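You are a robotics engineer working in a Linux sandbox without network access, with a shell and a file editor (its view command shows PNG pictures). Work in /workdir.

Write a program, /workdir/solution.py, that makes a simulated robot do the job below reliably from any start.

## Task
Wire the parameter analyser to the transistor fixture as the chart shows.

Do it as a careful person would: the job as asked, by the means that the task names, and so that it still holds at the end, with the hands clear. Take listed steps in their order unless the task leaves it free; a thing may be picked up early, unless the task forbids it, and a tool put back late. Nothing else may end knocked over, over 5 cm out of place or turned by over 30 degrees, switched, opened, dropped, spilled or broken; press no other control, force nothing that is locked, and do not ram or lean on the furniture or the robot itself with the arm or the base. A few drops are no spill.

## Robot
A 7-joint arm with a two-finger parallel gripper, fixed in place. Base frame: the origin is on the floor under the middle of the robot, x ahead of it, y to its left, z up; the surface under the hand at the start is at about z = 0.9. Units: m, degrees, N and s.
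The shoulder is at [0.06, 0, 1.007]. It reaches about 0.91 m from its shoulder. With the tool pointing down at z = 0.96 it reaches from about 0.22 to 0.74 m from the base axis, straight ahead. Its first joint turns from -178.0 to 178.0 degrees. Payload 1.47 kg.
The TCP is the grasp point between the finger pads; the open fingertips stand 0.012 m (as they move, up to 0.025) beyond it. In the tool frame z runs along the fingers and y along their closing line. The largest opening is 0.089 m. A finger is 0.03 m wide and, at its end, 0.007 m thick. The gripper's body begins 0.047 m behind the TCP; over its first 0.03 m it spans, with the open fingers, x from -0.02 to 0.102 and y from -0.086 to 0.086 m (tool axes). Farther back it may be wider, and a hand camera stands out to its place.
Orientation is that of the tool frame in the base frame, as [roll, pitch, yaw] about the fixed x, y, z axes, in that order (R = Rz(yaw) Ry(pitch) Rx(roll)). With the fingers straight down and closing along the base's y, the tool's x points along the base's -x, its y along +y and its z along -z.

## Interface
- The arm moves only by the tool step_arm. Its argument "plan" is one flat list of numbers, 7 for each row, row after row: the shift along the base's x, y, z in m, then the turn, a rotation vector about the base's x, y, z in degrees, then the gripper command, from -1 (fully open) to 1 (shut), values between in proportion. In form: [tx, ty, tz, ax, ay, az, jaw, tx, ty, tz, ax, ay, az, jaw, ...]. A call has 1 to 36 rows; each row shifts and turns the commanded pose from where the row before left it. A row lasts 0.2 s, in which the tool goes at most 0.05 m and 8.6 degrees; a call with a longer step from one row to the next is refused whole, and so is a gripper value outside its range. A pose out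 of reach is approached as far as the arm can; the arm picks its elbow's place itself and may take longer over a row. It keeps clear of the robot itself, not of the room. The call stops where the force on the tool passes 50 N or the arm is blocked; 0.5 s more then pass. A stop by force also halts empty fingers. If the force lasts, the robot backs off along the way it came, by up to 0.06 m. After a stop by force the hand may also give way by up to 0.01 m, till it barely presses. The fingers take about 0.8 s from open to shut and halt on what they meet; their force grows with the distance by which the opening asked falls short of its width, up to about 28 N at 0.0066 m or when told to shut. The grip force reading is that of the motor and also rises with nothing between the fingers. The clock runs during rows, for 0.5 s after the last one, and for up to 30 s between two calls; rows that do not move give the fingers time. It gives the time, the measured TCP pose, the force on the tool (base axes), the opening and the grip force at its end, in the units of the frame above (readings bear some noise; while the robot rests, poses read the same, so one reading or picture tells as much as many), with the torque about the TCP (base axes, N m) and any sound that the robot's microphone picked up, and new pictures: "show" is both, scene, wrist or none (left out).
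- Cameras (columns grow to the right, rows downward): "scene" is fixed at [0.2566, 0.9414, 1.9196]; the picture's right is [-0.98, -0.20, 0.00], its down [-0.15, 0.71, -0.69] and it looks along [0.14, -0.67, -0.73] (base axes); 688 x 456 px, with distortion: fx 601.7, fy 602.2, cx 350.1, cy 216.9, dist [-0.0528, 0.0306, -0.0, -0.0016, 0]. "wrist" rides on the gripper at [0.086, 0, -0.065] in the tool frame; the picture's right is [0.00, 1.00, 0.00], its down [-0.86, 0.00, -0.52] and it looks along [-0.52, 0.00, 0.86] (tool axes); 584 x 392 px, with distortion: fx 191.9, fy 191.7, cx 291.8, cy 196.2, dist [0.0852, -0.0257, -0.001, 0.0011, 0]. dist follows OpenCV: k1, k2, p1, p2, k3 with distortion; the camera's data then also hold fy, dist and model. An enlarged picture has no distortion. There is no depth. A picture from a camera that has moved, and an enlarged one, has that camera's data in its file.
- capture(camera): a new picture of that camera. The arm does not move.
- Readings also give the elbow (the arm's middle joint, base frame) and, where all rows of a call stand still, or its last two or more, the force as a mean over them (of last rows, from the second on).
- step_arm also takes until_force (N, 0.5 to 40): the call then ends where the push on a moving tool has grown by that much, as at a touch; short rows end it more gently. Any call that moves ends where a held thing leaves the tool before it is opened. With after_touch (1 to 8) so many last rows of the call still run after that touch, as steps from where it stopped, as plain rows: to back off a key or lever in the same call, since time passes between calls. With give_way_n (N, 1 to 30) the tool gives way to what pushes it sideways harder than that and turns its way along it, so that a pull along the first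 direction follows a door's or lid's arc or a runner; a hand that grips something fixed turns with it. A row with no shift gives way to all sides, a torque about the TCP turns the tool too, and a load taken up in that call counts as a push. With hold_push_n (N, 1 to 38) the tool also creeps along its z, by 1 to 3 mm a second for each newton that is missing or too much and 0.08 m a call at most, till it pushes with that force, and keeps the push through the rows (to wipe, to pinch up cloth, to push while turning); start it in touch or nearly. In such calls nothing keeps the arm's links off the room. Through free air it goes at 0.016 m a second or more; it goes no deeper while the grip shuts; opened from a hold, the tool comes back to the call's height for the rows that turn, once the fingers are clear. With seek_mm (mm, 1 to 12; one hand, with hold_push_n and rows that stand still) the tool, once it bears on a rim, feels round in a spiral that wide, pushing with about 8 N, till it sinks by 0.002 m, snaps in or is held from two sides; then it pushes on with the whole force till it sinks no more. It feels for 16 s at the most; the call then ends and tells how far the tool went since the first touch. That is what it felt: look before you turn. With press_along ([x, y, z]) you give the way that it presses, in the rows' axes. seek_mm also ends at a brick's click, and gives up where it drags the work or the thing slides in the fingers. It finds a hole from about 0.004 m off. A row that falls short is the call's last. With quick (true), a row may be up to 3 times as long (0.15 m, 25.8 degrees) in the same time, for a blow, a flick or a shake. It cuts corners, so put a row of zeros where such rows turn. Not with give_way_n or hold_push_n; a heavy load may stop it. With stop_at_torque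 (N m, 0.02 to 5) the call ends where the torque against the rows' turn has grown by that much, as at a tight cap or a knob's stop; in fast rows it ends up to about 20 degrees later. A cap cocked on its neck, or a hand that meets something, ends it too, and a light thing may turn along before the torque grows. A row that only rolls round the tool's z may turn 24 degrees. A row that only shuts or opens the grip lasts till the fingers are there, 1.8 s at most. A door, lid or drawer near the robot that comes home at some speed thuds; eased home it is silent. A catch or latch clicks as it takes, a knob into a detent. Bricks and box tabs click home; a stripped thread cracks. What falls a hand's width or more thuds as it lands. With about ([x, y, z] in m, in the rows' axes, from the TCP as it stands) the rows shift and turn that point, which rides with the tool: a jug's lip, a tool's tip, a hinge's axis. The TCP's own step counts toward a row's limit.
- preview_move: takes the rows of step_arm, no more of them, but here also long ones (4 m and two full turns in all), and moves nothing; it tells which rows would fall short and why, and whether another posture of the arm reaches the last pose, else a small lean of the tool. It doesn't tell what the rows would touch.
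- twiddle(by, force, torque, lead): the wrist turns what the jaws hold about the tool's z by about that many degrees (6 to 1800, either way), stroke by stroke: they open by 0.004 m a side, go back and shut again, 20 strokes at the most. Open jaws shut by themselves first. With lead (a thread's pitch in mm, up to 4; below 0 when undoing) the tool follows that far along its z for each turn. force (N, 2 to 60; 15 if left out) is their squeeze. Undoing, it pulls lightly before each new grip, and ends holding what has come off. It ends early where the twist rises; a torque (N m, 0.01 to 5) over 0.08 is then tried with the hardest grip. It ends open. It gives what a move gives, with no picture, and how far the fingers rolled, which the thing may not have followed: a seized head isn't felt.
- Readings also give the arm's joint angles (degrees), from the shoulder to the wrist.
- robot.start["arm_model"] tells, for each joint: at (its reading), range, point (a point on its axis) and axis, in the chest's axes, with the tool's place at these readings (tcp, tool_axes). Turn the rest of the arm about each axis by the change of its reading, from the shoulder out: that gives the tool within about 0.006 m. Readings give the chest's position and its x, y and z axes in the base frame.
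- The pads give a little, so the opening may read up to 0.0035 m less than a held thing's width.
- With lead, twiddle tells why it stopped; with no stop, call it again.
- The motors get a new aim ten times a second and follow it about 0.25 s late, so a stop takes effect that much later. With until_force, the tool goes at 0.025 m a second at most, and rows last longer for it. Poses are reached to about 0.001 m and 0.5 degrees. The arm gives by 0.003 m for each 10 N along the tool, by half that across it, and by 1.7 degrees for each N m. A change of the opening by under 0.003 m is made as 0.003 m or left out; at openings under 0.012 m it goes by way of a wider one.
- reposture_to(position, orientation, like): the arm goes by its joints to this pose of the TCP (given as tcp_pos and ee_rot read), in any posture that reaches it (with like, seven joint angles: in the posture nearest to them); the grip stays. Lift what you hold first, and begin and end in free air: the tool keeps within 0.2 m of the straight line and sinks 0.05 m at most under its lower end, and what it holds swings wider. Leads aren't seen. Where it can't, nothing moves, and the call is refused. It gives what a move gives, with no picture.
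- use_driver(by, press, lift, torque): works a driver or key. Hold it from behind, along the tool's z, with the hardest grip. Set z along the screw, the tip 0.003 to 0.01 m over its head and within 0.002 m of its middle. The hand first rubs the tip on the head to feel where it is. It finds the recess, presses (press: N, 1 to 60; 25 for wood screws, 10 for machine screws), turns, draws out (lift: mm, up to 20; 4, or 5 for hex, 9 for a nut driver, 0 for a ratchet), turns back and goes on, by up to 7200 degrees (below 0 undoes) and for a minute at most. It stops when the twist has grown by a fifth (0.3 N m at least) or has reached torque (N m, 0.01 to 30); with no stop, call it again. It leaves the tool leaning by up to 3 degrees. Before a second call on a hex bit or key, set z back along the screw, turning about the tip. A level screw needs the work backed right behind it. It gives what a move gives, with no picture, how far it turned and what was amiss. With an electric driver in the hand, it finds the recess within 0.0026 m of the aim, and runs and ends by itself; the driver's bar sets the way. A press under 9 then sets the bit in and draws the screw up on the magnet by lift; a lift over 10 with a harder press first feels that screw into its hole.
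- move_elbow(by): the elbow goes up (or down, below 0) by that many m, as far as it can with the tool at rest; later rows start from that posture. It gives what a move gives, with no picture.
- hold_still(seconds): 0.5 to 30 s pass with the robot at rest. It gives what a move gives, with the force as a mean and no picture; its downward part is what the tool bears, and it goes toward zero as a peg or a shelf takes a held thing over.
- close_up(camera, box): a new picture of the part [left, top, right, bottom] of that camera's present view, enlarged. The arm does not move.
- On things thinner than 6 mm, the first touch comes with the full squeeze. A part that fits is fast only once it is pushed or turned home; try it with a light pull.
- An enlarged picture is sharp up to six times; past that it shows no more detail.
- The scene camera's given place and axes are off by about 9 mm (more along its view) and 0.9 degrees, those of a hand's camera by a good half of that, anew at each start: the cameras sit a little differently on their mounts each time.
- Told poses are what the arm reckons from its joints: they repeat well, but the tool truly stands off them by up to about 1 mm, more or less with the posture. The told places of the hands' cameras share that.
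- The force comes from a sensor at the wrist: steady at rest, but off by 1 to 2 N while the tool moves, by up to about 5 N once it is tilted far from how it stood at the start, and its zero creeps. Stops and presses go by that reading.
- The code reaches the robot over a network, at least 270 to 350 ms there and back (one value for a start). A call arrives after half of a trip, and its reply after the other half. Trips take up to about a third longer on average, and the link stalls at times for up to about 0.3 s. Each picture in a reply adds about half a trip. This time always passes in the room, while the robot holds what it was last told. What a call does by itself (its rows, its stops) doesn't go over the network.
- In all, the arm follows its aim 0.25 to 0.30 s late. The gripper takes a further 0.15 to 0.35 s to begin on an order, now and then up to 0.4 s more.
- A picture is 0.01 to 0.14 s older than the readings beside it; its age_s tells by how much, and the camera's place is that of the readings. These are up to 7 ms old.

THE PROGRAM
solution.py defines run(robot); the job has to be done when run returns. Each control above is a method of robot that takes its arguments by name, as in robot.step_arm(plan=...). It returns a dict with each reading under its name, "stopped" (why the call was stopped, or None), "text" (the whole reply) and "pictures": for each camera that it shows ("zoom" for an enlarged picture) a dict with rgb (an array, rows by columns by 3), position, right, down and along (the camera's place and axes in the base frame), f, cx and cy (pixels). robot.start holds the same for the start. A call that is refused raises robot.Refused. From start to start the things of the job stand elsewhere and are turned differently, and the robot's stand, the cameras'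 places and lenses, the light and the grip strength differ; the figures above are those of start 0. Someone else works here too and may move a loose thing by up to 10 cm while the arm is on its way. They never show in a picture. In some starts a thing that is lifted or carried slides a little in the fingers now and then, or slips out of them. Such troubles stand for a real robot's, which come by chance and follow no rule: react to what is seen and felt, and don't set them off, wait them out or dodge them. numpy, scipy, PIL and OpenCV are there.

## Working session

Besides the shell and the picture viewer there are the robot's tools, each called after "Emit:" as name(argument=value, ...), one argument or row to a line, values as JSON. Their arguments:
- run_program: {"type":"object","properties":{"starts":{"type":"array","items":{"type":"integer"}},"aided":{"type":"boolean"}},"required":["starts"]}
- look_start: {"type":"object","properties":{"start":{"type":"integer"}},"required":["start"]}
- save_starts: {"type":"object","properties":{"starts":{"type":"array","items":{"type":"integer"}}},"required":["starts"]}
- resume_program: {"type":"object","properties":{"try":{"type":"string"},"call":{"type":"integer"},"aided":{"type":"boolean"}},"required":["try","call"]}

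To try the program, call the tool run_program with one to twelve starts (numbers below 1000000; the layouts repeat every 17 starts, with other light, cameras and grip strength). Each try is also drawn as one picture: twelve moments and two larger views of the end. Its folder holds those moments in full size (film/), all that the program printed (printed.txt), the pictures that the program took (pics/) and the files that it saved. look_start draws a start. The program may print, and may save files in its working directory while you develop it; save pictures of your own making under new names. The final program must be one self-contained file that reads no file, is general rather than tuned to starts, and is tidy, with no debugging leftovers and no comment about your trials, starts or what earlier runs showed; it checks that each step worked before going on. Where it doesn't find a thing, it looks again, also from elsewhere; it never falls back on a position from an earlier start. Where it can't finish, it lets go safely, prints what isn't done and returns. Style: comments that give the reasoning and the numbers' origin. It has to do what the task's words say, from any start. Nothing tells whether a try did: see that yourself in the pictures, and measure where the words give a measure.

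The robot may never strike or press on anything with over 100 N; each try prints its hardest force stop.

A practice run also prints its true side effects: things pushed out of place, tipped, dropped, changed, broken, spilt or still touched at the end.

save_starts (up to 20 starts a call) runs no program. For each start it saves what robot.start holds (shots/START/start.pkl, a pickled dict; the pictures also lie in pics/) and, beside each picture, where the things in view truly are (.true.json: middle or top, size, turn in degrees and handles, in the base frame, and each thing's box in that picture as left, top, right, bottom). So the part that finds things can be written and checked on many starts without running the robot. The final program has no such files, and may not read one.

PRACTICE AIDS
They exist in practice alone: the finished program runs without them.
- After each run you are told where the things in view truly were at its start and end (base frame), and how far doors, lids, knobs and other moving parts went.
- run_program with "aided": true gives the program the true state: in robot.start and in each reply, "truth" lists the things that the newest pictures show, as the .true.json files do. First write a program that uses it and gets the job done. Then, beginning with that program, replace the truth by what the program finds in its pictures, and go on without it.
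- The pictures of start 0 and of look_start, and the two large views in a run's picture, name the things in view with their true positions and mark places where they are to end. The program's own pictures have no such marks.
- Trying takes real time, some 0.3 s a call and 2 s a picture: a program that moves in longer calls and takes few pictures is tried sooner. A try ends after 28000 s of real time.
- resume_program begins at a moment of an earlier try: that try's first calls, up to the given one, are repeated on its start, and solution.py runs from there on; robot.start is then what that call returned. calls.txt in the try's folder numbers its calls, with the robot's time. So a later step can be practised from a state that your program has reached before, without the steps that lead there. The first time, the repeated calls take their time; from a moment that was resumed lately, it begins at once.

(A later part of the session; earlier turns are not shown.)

View /workdir/v/a.png

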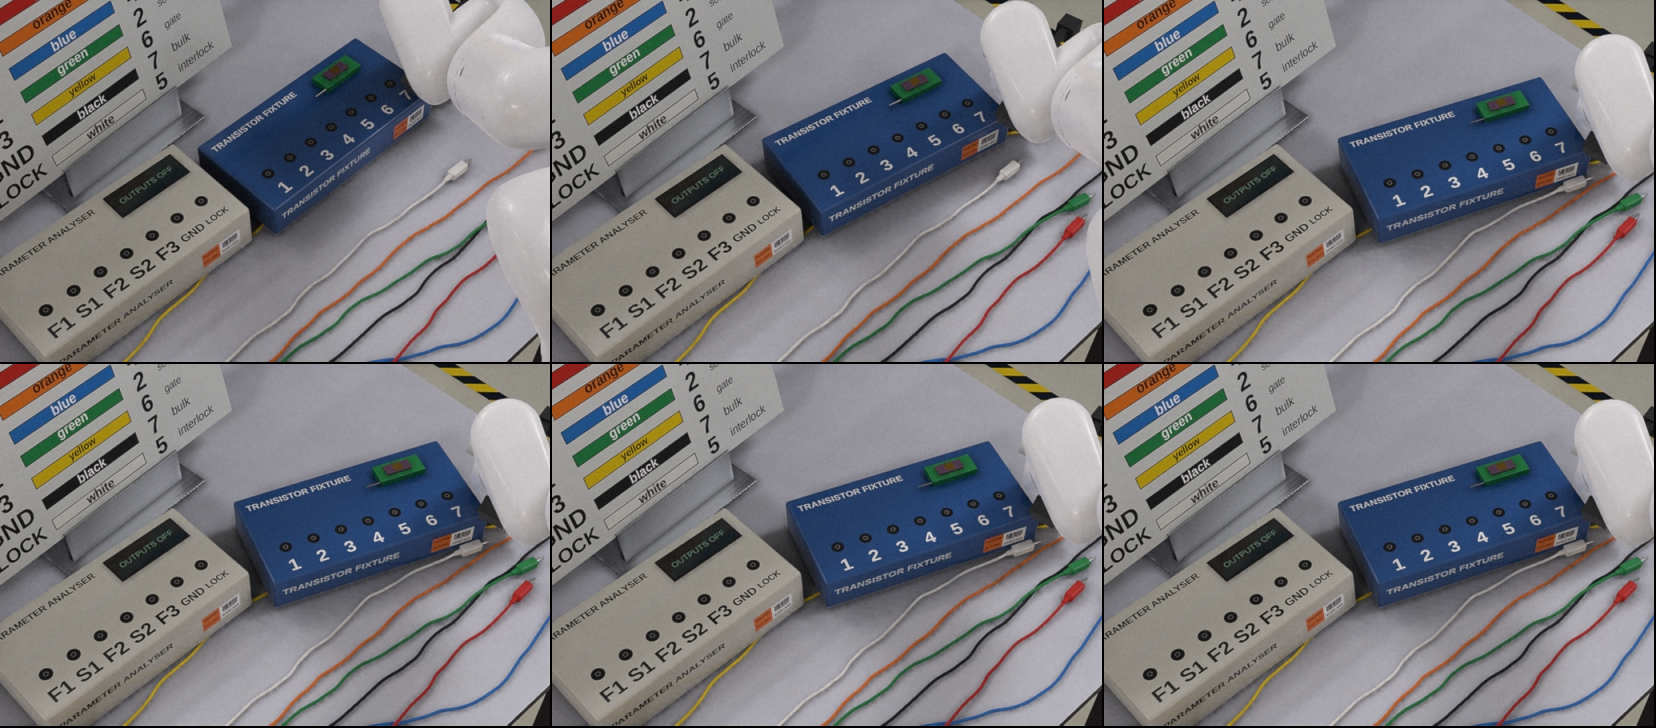

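```bash
cd /workdir && ls && wc -l src/*.py && cat src/a_geometry.py src/b_arm.py
```

```text
__pycache__
ba1.py
dv.py
e_main.py
e_survey.py
exp1.py
exp2.py
exp3.py
exp4.py
exp5.py
k2.py
kin.py
lib.py
m1.py
m2.py
m3.py
mk.sh
mont.py
pics
runs
shots
solution.py
src
start0
t_find.py
v
  129 src/a_geometry.py
  199 src/b_arm.py
  177 src/c_boxes.py
  113 src/d_bench.py
   27 src/dev.py
  130 src/e_plugs.py
  175 src/f_work.py
  950 total
"""Wire the parameter analyser to the transistor fixture as the wiring chart shows."""
import cv2
import numpy as np
from scipy import ndimage
from scipy.optimize import least_squares, linear_sum_assignment
from scipy.spatial.transform import Rotation

UP = np.array([0.0, 0.0, 1.0])
MAX_OPENING = 0.089


class Trouble(Exception):
    """A step did not work; the text says which."""


# ---------------------------------------------------------------- geometry

def heading(azimuth):
    """The level unit vector at this azimuth (degrees from the base's x)."""
    return np.array([np.cos(np.radians(azimuth)), np.sin(np.radians(azimuth)), 0.0])


def azimuth_of(vector):
    return float(np.degrees(np.arctan2(vector[1], vector[0])))


def wrap(angle):
    return (angle + 180.0) % 360.0 - 180.0


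def turn(axis, angle):
    return Rotation.from_rotvec(np.asarray(axis, float) * angle, degrees=True).as_matrix()


def lean(azimuth, tilt):
    """Tool axes with the camera's side toward the azimuth and the fingers tilted that way."""
    a, t = heading(azimuth), np.radians(tilt)
    z = a * np.sin(t) - UP * np.cos(t)
    x = a * np.cos(t) + UP * np.sin(t)
    return np.column_stack([x, np.cross(z, x), z])


def level_grid(centre, azimuth, half_length, half_width, cell):
    """Points of a level patch, laid out as seen from above with the azimuth at the top."""
    rows, columns = (int(round(h / cell)) for h in (half_length, half_width))
    ahead = -cell * np.arange(-rows, rows + 1)[:, None, None]
    left = -cell * np.arange(-columns, columns + 1)[None, :, None]
    return centre + ahead * heading(azimuth) + left * heading(azimuth + 90)


def grid_point(grid, row, column):
    return grid[0, 0] + row * (grid[1, 0] - grid[0, 0]) + column * (grid[0, 1] - grid[0, 0])


def peak(score):
    """Row, column (to a part of a cell, by a parabola) and value of a map's highest point."""
    i, j = np.unravel_index(np.argmax(score), score.shape)

    def offset(line, k):
        if not 0 < k < len(line) - 1:
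            return 0.0
        bend = line[k - 1] - 2 * line[k] + line[k + 1]
        return 0.5 * (line[k - 1] - line[k + 1]) / bend if bend < 0 else 0.0

    return i + offset(score[:, j], i), j + offset(score[i], j), float(score[i, j])


def correlate(image, template, mask=None):
    """Normalised correlation; flat places, where it is undefined, count as no match."""
    score = cv2.matchTemplate(np.float32(image), np.float32(template), cv2.TM_CCOEFF_NORMED,
                              mask=None if mask is None else np.float32(mask))
    return np.where(np.abs(np.nan_to_num(score, nan=9.0)) <= 1.001, score, 0.0)


# ---------------------------------------------------------------- cameras

# The hand camera's place and axes (right, down, along) in the tool frame, from the data sheet.
CAMERA_PLACE = np.array([0.0861, 0.0, -0.0655])
CAMERA_SQUINT = 31.12
CAMERA_AXES = turn([0, 1, 0], -CAMERA_SQUINT) @ turn(UP, 90)


class View:
    """A picture with its camera. mount is the true camera's shift and turn from the told one."""

    def __init__(self, picture, mount=np.zeros(6)):
        self.picture = picture
        self.rgb = picture["rgb"]
        self.focal = np.array([picture["f"], picture.get("fy", picture["f"])])
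        self.middle = np.array([picture["cx"], picture["cy"]])
        self.dist = np.array(picture.get("dist", np.zeros(5)), float)
        told = np.column_stack([picture["right"], picture["down"], picture["along"]])
        told = Rotation.from_matrix(told).as_matrix()
        self.place = picture["position"] + told @ mount[:3]
        self.axes = told @ Rotation.from_rotvec(mount[3:]).as_matrix()
        # The told camera pose is steadier than the TCP reading, so it serves as the tool's pose.
        self.tool_axes = told @ CAMERA_AXES.T
        self.tcp = picture["position"] - self.tool_axes @ CAMERA_PLACE

    def project(self, points):
        local = (np.asarray(points) - self.place) @ self.axes
        depth = np.maximum(local[..., 2], 1e-6)
        x, y = local[..., 0] / depth, local[..., 1] / depth
        k1, k2, p1, p2, _ = self.dist
        r2 = x * x + y * y
        scale = 1 + k1 * r2 + k2 * r2 * r2
        bent = np.stack([x * scale + 2 * p1 * x * y + p2 * (r2 + 2 * x * x),
                         y * scale + p1 * (r2 + 2 * y * y) + 2 * p2 * x * y], -1)
        # Beyond the picture's corners the distortion polynomial folds back.
        return np.where((r2 < 3.2)[..., None], bent * self.focal + self.middle, -1000.0)

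    def ray(self, pixel):
        flat = (np.asarray(pixel, float) - self.middle) / self.focal
        x, y = cv2.undistortPoints(flat.reshape(1, 1, 2), np.eye(3), self.dist).ravel()
        return self.axes @ np.array([x, y, 1.0])

    def on_plane(self, pixel, point, normal=UP):
        ray = self.ray(pixel)
        return self.place + ray * ((point - self.place) @ normal) / (ray @ normal)

    def sample(self, points):
        """The colours seen at a grid of points, and which of them lie in the picture."""
        pixels = np.float32(self.project(points))
        limit = np.array(self.rgb.shape[1::-1]) - 2
        colours = cv2.remap(self.rgb, pixels[..., 0], pixels[..., 1], cv2.INTER_CUBIC,
                            borderMode=cv2.BORDER_REPLICATE)
        return np.float32(colours), ((pixels >= 1) & (pixels <= limit)).all(-1)


# ---------------------------------------------------------------- the arm

class Arm:
    """Moves the tool through absolute poses; keeps the commanded pose, which the rows shift."""

    def __init__(self, robot):
        self.robot = robot
        self.reply = robot.start
        self.lens = robot.start["pictures"]["wrist"]
        self.mount = np.zeros(6)
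        self.opening = robot.start["gripper_width"]
        self.heard = ""
        self.take_reading()

    def take_reading(self):
        self.place, self.axes = self.tcp, self.tool_axes

    @property
    def tcp(self):
        return np.array(self.reply["tcp_pos"])

    @property
    def tool_axes(self):
        return Rotation.from_euler("xyz", self.reply["ee_rot"], degrees=True).as_matrix()

    @property
    def force(self):
        return np.array(self.reply["wrist_force"])

    @property
    def width(self):
        return self.reply["gripper_width"]

    def send(self, rows, **options):
        """Run rows of (shift, turn); True if they all ran."""
        jaw = float(np.clip(1 - 2 * self.opening / MAX_OPENING, -1, 1))
        for first in range(0, len(rows), 36):
            part = rows[first:first + 36]
            plan = [float(number) for row in part for number in (*row, jaw)]
            self.reply = self.robot.step_arm(plan=plan, **options)
            self.heard += str(self.reply.get("heard") or "")
            for row in part:
                self.place = self.place + row[:3]
                self.axes = Rotation.from_rotvec(row[3:], degrees=True).as_matrix() @ self.axes
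            if self.reply["stopped"]:
                self.take_reading()
                return False
        return True

    def move(self, *poses, step=0.04, **options):
        """Go straight from pose to pose (place, axes); True if nothing stopped the arm."""
        rows, place, axes = [], self.place, self.axes
        for next_place, next_axes in poses:
            shift = next_place - place
            rotation = Rotation.from_matrix(next_axes @ axes.T).as_rotvec(degrees=True)
            count = int(np.ceil(max(np.linalg.norm(shift) / step, np.linalg.norm(rotation) / 8, 1)))
            rows += [np.r_[shift, rotation] / count] * count
            place, axes = next_place, next_axes
        return self.send(rows, **options)

    def shift(self, by, **options):
        return self.move((self.place + by, self.axes), **options)

    def grip(self, opening):
        self.opening = opening
        self.send([np.zeros(6)])

    def reposture(self, place, axes, joints):
        """Go by the joints, which also undoes any twisted posture; True if the arm could."""
        angles = Rotation.from_matrix(axes).as_euler("xyz", degrees=True)
        try:
            self.reply = self.robot.reposture_to(position=[float(v) for v in place],
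                                                 orientation=[float(v) for v in angles],
                                                 like=[float(v) for v in joints])
        except self.robot.Refused:
            return False
        self.take_reading()
        return not self.reply["stopped"]

    def look(self):
        return View(self.robot.capture(camera="wrist")["pictures"]["wrist"], self.mount)

    def expected_view(self):
        """The hand camera as it stands now, for aiming a close-up."""
        right, down, along = (self.tool_axes @ CAMERA_AXES).T
        place = self.tcp + self.tool_axes @ CAMERA_PLACE
        return View(dict(self.lens, position=place, right=right, down=down, along=along), self.mount)

    def look_at(self, points):
        """A close-up that holds these points, at most six times enlarged (no sharper beyond)."""
        pixels = self.expected_view().project(np.reshape(points, (-1, 3)))
        size = np.array(self.lens["rgb"].shape[1::-1], float)
        low, high = np.clip(pixels.min(0), 0, size), np.clip(pixels.max(0), 0, size)
        half = size / 2 * max(((high - low) / size).max(), 1 / 6)
        middle = np.clip((low + high) / 2, half, size - half)
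        box = [int(round(v)) for v in (*(middle - half), *(middle + half))]
        return View(self.robot.close_up(camera="wrist", box=box)["pictures"]["zoom"], self.mount)


def camera_pose(place, azimuth, tilt):
    """The tool pose that puts the hand camera here, looking tilt degrees from straight down."""
    axes = lean(azimuth, tilt + CAMERA_SQUINT)
    return place - axes @ CAMERA_PLACE, axes


def hand_blocks(opening):
    """The hand as blocks (x, y and z ranges in the tool frame), measured from pictures of it."""
    w = opening / 2
    finger = [(-0.016, 0.016, w, w + 0.007, -0.021, 0.024),
              (-0.008, 0.008, w, w + 0.014, -0.021, 0.013),
              (-0.014, 0.014, w, w + 0.018, -0.030, -0.016),
              (-0.007, 0.007, w, w + 0.035, -0.046, -0.028),
              (-0.008, 0.008, w, w + 0.053, -0.068, -0.042)]
    body = [(-0.025, 0.025, -0.053, 0.053, -0.080, -0.047),
            (-0.038, 0.038, -0.053, 0.053, -0.155, -0.080),
            (-0.058, -0.035, -0.013, 0.013, -0.126, -0.086),
            (0.020, 0.102, -0.020, 0.020, -0.095, -0.050),
            (-0.050, 0.050, -0.050, 0.050, -0.300, -0.155)]
    return finger + [(x0, x1, -y1, -y0, z0, z1) for x0, x1, y0, y1, z0, z1 in finger] + body


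def block_points(block, spacing):
    spans = [np.linspace(low, high, int((high - low) / spacing) + 2) for low, high in np.reshape(block, (3, 2))]
    return np.stack(np.meshgrid(*spans), -1).reshape(-1, 3)


# The camera mast on the robot's own stand, and how far the elbow's middle must keep from it.
MAST, MAST_CLEARANCE = np.array([-0.095, 0.16]), 0.125


class Chain:
    """The arm's joints, to foresee the postures that a path will bring."""

    def __init__(self, start):
        model = start["arm_model"]
        chest, chest_axes = np.array(start["chest position"]), np.array(start["chest axes"]).T
        self.zero, self.limits = np.array(model["at"]), np.array(model["range"])
        self.points = chest + np.array(model["point"]) @ chest_axes.T
        self.directions = np.array(model["axis"]) @ chest_axes.T
        self.tcp = chest + chest_axes @ model["tcp"]
        self.axes = chest_axes @ np.array(model["tool_axes"]).T

    def forward(self, joints):
        turns = Rotation.from_rotvec(self.directions * (joints - self.zero)[:, None], degrees=True).as_matrix()
        rotation, shift, points, directions = np.eye(3), np.zeros(3), [], []
        for point, direction, own in zip(self.points, self.directions, turns):
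            points.append(rotation @ point + shift)
            directions.append(rotation @ direction)
            rotation = rotation @ own
            shift = points[-1] - rotation @ point
        return rotation @ self.tcp + shift, rotation @ self.axes, np.array(points), np.array(directions)

    def reach(self, joints, place, axes):
        """The joints for a pose by the least motion, which is how the arm chooses too; or None."""
        for _ in range(25):
            tcp, tool, points, directions = self.forward(joints)
            error = np.r_[place - tcp, Rotation.from_matrix(axes @ tool.T).as_rotvec()]
            if np.abs(error).max() < 0.001:
                return joints
            jacobian = np.vstack([np.cross(directions, tcp - points).T, directions.T])
            change = jacobian.T @ np.linalg.solve(jacobian @ jacobian.T + 1e-4 * np.eye(6), error)
            joints = joints + np.degrees(change) * min(1.0, 0.3 / np.abs(change).max())
        return None

    def strain(self, joints, poses, floor):
        """How awkward the way through these poses is: under 1 it is safe, and 0 is easy."""
        worst = 0.0
        for place, axes in poses:
            tcp, tool = self.forward(joints)[:2]
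            rotation = Rotation.from_matrix(axes @ tool.T).as_rotvec()
            count = int(max(np.linalg.norm(place - tcp) / 0.06, np.linalg.norm(rotation) / 0.25)) + 1
            for part in np.arange(1, count + 1) / count:
                joints = self.reach(joints, tcp + part * (place - tcp),
                                    Rotation.from_rotvec(part * rotation).as_matrix() @ tool)
                if joints is None:
                    return np.inf
                elbow = self.forward(joints)[2][2:4]
                margin = np.minimum(joints - self.limits[:, 0], self.limits[:, 1] - joints).min()
                worst = max(worst, 1 - (margin - 6) / 24, 1 - (elbow[:, 2].min() - floor - 0.17) / 0.1,
                            1 - (np.linalg.norm(elbow[:, :2] - MAST, axis=1).min() - MAST_CLEARANCE) / 0.05)
        return worst

    def best_posture(self, poses, floor):
        """The strain and the joints of the best elbow swing to begin these poses with."""
        place, axes = poses[0]
        bearing = azimuth_of(place)
        roll = wrap(bearing - azimuth_of(axes[:, 0]))
        best = (np.inf, None)
        for swing in (0, 25, -25, 50, -50, 80, -80):
            joints = self.reach(np.array([bearing + swing, -30, -swing, 100, 0, 80, roll]), place, axes)
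            if joints is not None:
                strain = self.strain(joints, poses, floor) + abs(swing) / 500
                if strain < best[0]:
                    best = (strain, joints)
            if best[0] < 0.25:
                break
        return best
```

```bash
cd /workdir && cat src/c_boxes.py src/d_bench.py
```

```text
# ---------------------------------------------------------------- the two boxes

# Sizes of the apparatus, measured from pictures: seven sockets in a row on each box's top.
SOCKETS = 7
PITCH = 0.038
SOCKET_RADIUS = 0.0083
BOX_HALF_WIDTH, BOX_FRONT, BOX_BACK = 0.148, 0.049, 0.098
ANALYSER_HEIGHT, FIXTURE_HEIGHT = 0.070, 0.055
PORTRAIT_CELL = 0.0005


class Box:
    """pose: the middle socket's x, y, z, the azimuth of the box's back, and the row's slope."""

    def __init__(self, name, height, pose):
        self.name, self.height, self.pose = name, height, np.array(pose, float)
        self.portrait = None
        self.plugged = {}

    @property
    def centre(self):
        return self.pose[:3]

    @property
    def azimuth(self):
        return self.pose[3]

    def point(self, back, left, pose=None):
        """A point of the top, given from the middle socket."""
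        pose = self.pose if pose is None else pose
        back, left = np.asarray(back)[..., None], np.asarray(left)[..., None]
        return pose[:3] + back * heading(pose[3]) + left * (heading(pose[3] + 90) + pose[4] * UP)

    def socket(self, index, pose=None):
        """Sockets count from the left as the robot sees them."""
        return self.point(0.0, (SOCKETS // 2 - np.asarray(index)) * PITCH, pose)

    def local(self, points):
        """Back, left and height over the top."""
        axes = np.column_stack([heading(self.azimuth), heading(self.azimuth + 90), UP])
        return (points - self.centre) @ axes

    def outside(self, points):
        """Level distance from the box's outline, below 0 within it."""
        local = self.local(points)
        along = np.maximum(local[..., 0] - BOX_BACK, -BOX_FRONT - local[..., 0])
        across = np.abs(local[..., 1]) - BOX_HALF_WIDTH
        return np.where((along > 0) & (across > 0), np.hypot(along, across), np.maximum(along, across))

    def corners(self):
        return self.point(np.array([-BOX_FRONT, -BOX_FRONT, BOX_BACK, BOX_BACK]),
                          np.array([1, -1, -1, 1]) * BOX_HALF_WIDTH)

    def top_grid(self, pose, margin, cell):
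        """The top without its rounded edge, in whole cells of all the sizes in use, plus a margin."""
        return level_grid(self.point(0.024, 0.0, pose), pose[3], 0.072 + margin, 0.144 + margin, cell)

    def match(self, view, cell, reach, turns):
        """The pose, within reach and these turns, at which a view best shows the portrait's lettering."""
        def lettering(colours):
            grey = colours.max(-1)
            return cv2.GaussianBlur(grey, (0, 0), 0.7) - cv2.GaussianBlur(grey, (0, 0), 0.008 / cell)

        size = self.top_grid(self.pose, 0.0, cell).shape[1::-1]
        template = lettering(cv2.resize(self.portrait, size, interpolation=cv2.INTER_AREA))
        fits = []
        for angle in turns:
            grid = self.top_grid(self.pose + [0, 0, 0, angle, 0], reach, cell)
            row, column, score = peak(correlate(lettering(view.sample(grid)[0]), template))
            fits.append((*grid_point(grid, row + size[1] // 2, column + size[0] // 2), self.azimuth + angle, score))
        fits = np.array(fits)
        best, _, score = peak(fits[:, 4:])
        x, y, z, azimuth = (np.interp(best, np.arange(len(fits)), fits[:, k]) for k in range(4))
        return np.r_[[x, y, z] - 0.024 * heading(azimuth), azimuth, self.pose[4]], score


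def socket_scores(colours, cell):
    """How much each cell of a level patch looks like the middle of a socket's dark disc."""
    reach = int(round(1.5 * SOCKET_RADIUS / cell))
    radius = cell * np.hypot(*np.mgrid[-reach:reach + 1, -reach:reach + 1])
    template = np.clip((radius - SOCKET_RADIUS) / max(cell, 0.0005), -1, 1)
    # The middle is left out: the hole's bright rim lies there.
    mask = (radius > 0.5 * SOCKET_RADIUS) & (radius < 1.5 * SOCKET_RADIUS)
    return np.pad(correlate(colours.max(-1), template, mask), reach)


def spot_socket(view, guess, reach):
    """The socket within reach of the guess, on the level of the guess, and how well it matches."""
    half = reach + 1.5 * SOCKET_RADIUS
    grid = level_grid(guess, 0, half, half, 0.0004)
    colours, seen = view.sample(grid)
    if not seen.all():
        return guess, 0.0
    row, column, score = peak(socket_scores(colours, 0.0004))
    return grid_point(grid, row, column), score


def find_socket_rows(view, level):
    """Rows of seven evenly spaced discs: (end to end sockets, mean colour of the top) each."""
    cell = 0.0012
    grid = level_grid(np.r_[view.place[:2], level], 0, 0.55, 0.55, cell)
    colours, seen = view.sample(grid)
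    score = socket_scores(colours, cell) * seen
    spots = np.argwhere((score == ndimage.maximum_filter(score, 11)) & (score > 0.55))
    lenient = ndimage.maximum_filter(score, 3)
    found = []
    for first in spots:
        span = np.linalg.norm(spots - first, axis=1) * cell / (PITCH * (SOCKETS - 1))
        for last in spots[np.abs(span - 1) < 0.12]:
            cells = np.rint(np.linspace(first, last, SOCKETS)).astype(int)
            scores = np.sort(lenient[tuple(cells.T)])
            # Glare or a cord may spoil one socket of the row.
            if scores[1] > 0.5:
                found.append((scores.mean(), cells))
    rows = []
    for _, cells in sorted(found, key=lambda item: -item[0]):
        points = grid[tuple(cells.T)]
        if all(np.linalg.norm(points[3] - other[3]) > 5 * PITCH for other, _ in rows):
            between = (cells[1:] + cells[:-1]) // 2
            rows.append((points, np.median(colours[tuple(between.T)], axis=0)))
    return rows[:2]


def boxes_in(view, table):
    """The analyser and the fixture as one picture from above places them, or None."""
    rows = find_socket_rows(view, table + (ANALYSER_HEIGHT + FIXTURE_HEIGHT) / 2)
    if len(rows) < 2:
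        return None
    # The fixture is the blue box, the analyser the pale one.
    rows.sort(key=lambda row: row[1][2] / row[1].sum())
    boxes = []
    for (points, _), name, height in zip(rows, ("analyser", "fixture"), (ANALYSER_HEIGHT, FIXTURE_HEIGHT)):
        along = points[-1] - points[0]
        # The known length of the row gives its distance from the camera.
        centre = view.place + (points.mean(0) - view.place) * PITCH * (SOCKETS - 1) / np.linalg.norm(along)
        back = np.cross(UP, along)
        boxes.append(Box(name, height, [*centre, azimuth_of(back * np.sign(back @ centre)), 0.0]))
    return boxes


def sightings_in(view, boxes, reach):
    """(picture, box number, socket number, pixel) of the bare sockets that a view shows well."""
    found = []
    for number, box in enumerate(boxes):
        for index in range(SOCKETS):
            point, score = spot_socket(view, box.socket(index), reach)
            if score > 0.8:
                found.append((view.picture, number, index, view.project(point)))
    return found


def adjust(sightings, boxes, mount, free_mount):
    """Fit the boxes' poses, and the camera's mount if asked, to the sightings; gives the mount."""
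    groups = {}
    for picture, number, index, pixel in sightings:
        groups.setdefault((id(picture), number), (picture, number, []))[2].append((index, *pixel))
    groups = [(picture, number, np.array(rows)) for picture, number, rows in groups.values()]
    start = np.r_[mount, boxes[0].pose, boxes[1].pose]
    # Loose priors, so that whatever the sightings leave open stays as it was. The mount is told
    # to about 5 mm and half a degree.
    spread = np.r_[np.repeat([0.005, 0.01], 3) * (1 if free_mount else 1e-4), [0.1, 0.1, 0.01, 20, 0.02] * 2]

    def errors(change):
        values = start + change * spread
        parts = [change]
        for picture, number, rows in groups:
            view = View(picture, values[:6])
            points = boxes[number].socket(rows[:, 0], values[6 + 5 * number:11 + 5 * number])
            # In units of a milliradian, which is about what a sighting is good to.
            parts.append(((view.project(points) - rows[:, 1:]) / view.focal * 1000).ravel())
        return np.concatenate(parts)

    values = start + least_squares(errors, np.zeros(16), loss="soft_l1", f_scale=2.0).x * spread
    boxes[0].pose, boxes[1].pose = values[6:11], values[11:16]
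    return values[:6]


# ---------------------------------------------------------------- the bench

NOMINAL_TABLE = 0.9
# The hand camera sees the whole bench from here: distance from the base axis, height over the table.
OVERVIEW_REACH, OVERVIEW_HEIGHT = 0.42, 0.46
# The elbow-up posture with a straight wrist, apart from the first joint.
EASY_POSTURE = [-30, 0, 100, 0, 80, 0]


class Bench:
    """What is known of the work place."""

    def __init__(self, arm):
        self.arm = arm
        self.chain = Chain(arm.robot.start)
        self.table = NOMINAL_TABLE
        self.azimuth = 0.0
        self.boxes = []

    @property
    def ahead(self):
        return heading(self.azimuth)

    @property
    def left(self):
        return heading(self.azimuth + 90)

    def go_over(self):
        """Take the hand to where it overlooks the bench."""
        place = self.ahead * OVERVIEW_REACH + UP * (self.table + OVERVIEW_HEIGHT)
        pose = camera_pose(place, self.azimuth, 0)
        if not self.arm.reposture(*pose, [self.azimuth, *EASY_POSTURE]):
            self.arm.move(pose)

    def face(self, point, azimuth, tilt, distance):
        """Aim the hand camera at a point."""
        self.arm.move(camera_pose(point - distance * lean(azimuth, tilt)[:, 2], azimuth, tilt))

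    def hidden(self, view, points):
        """Which of these points the view can't see for the fingers or the boxes."""
        solids = [view.tcp + block_points(block, 1.0) @ view.tool_axes.T
                  for block in hand_blocks(self.arm.width)[:11]]
        if points[0, 0, 2] < self.table + 0.03:
            solids += [np.vstack([box.corners(), box.corners() - UP * box.height]) for box in self.boxes]
        # Outlines are drawn in an ideal camera, where edges stay straight.
        size, focal = 1400, 350.0

        def ideal(places):
            local = (places - view.place) @ view.axes
            return local[..., :2] / np.maximum(local[..., 2:], 0.005) * focal + size / 2

        cover = np.zeros((size, size), np.uint8)
        for solid in solids:
            cv2.fillConvexPoly(cover, cv2.convexHull(np.int32(np.rint(ideal(solid)))), 1)
        pixels = np.float32(ideal(points))
        return cv2.remap(cv2.dilate(cover, np.ones((3, 3))), pixels[..., 0], pixels[..., 1], cv2.INTER_NEAREST) > 0

    def survey(self):
        """Find the boxes, then fit them and the camera's mount to views from several sides."""
        arm = self.arm
        # Shut fingers hide the least.
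        arm.grip(0.012)
        for self.azimuth in (0, 45, -45, 90, -90, 20, -20):
            self.go_over()
            view = arm.look()
            self.boxes = boxes_in(view, self.table)
            if self.boxes:
                break
        else:
            raise Trouble("the analyser and the fixture were not found")
        self.azimuth = azimuth_of(sum(heading(box.azimuth) for box in self.boxes))
        sightings = sightings_in(view, self.boxes, 0.005)
        analyser, fixture = self.boxes
        portraits = []
        # Turning the hand about two different axes tells the camera's offset from the boxes' places.
        for box, swing, tilt in ((analyser, 0, 0), (analyser, 70, 20), (analyser, 150, -55),
                                 (fixture, 0, 0), (fixture, -70, 20), (fixture, -150, -55)):
            self.face(box.point(-0.02, 0.0), self.azimuth + swing, tilt, 0.26)
            view = arm.look_at(box.corners() if tilt == 0 else box.socket([-0.7, SOCKETS - 0.3]))
            sightings += sightings_in(view, self.boxes, 0.010)
            arm.mount = adjust(sightings, self.boxes, arm.mount, True)
            if tilt == 0:
                portraits.append(view.picture)
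            elif tilt < 0:
                self.go_over()
        for box, picture in zip(self.boxes, portraits):
            box.portrait = View(picture, arm.mount).sample(box.top_grid(box.pose, 0.0, PORTRAIT_CELL))[0]
        # The sockets' discs stand half a millimetre proud of the tops.
        self.table = min(box.centre[2] - box.height for box in self.boxes) - 0.0005
        self.sightings = sightings

    def follow_boxes(self, view):
        """Boxes are loose. Measure anew any that this view shows out of place; True if there was one."""
        moved = False
        for box in self.boxes:
            pose, score = box.match(view, 0.002, 0.006, [-1, 0, 1])
            if score > 0.4 and np.linalg.norm(pose[:2] - box.pose[:2]) < 0.0015 and abs(pose[3] - box.pose[3]) < 0.7:
                continue
            box.pose, _ = box.match(view, 0.003, 0.12, np.arange(-36, 37, 3))
            self.measure(box)
            moved = True
        return moved

    def measure(self, box):
        self.face(box.point(-0.02, 0.0), self.azimuth, 0, 0.28)
        view = self.arm.look_at(box.corners())
        pose, score = box.match(view, 0.001, 0.01, np.arange(-3, 3.1, 0.5))
        if score < 0.3:
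            raise Trouble(f"the {box.name} was not found again")
        box.pose = pose
        adjust(sightings_in(view, self.boxes, 0.002), self.boxes, self.arm.mount, False)
```

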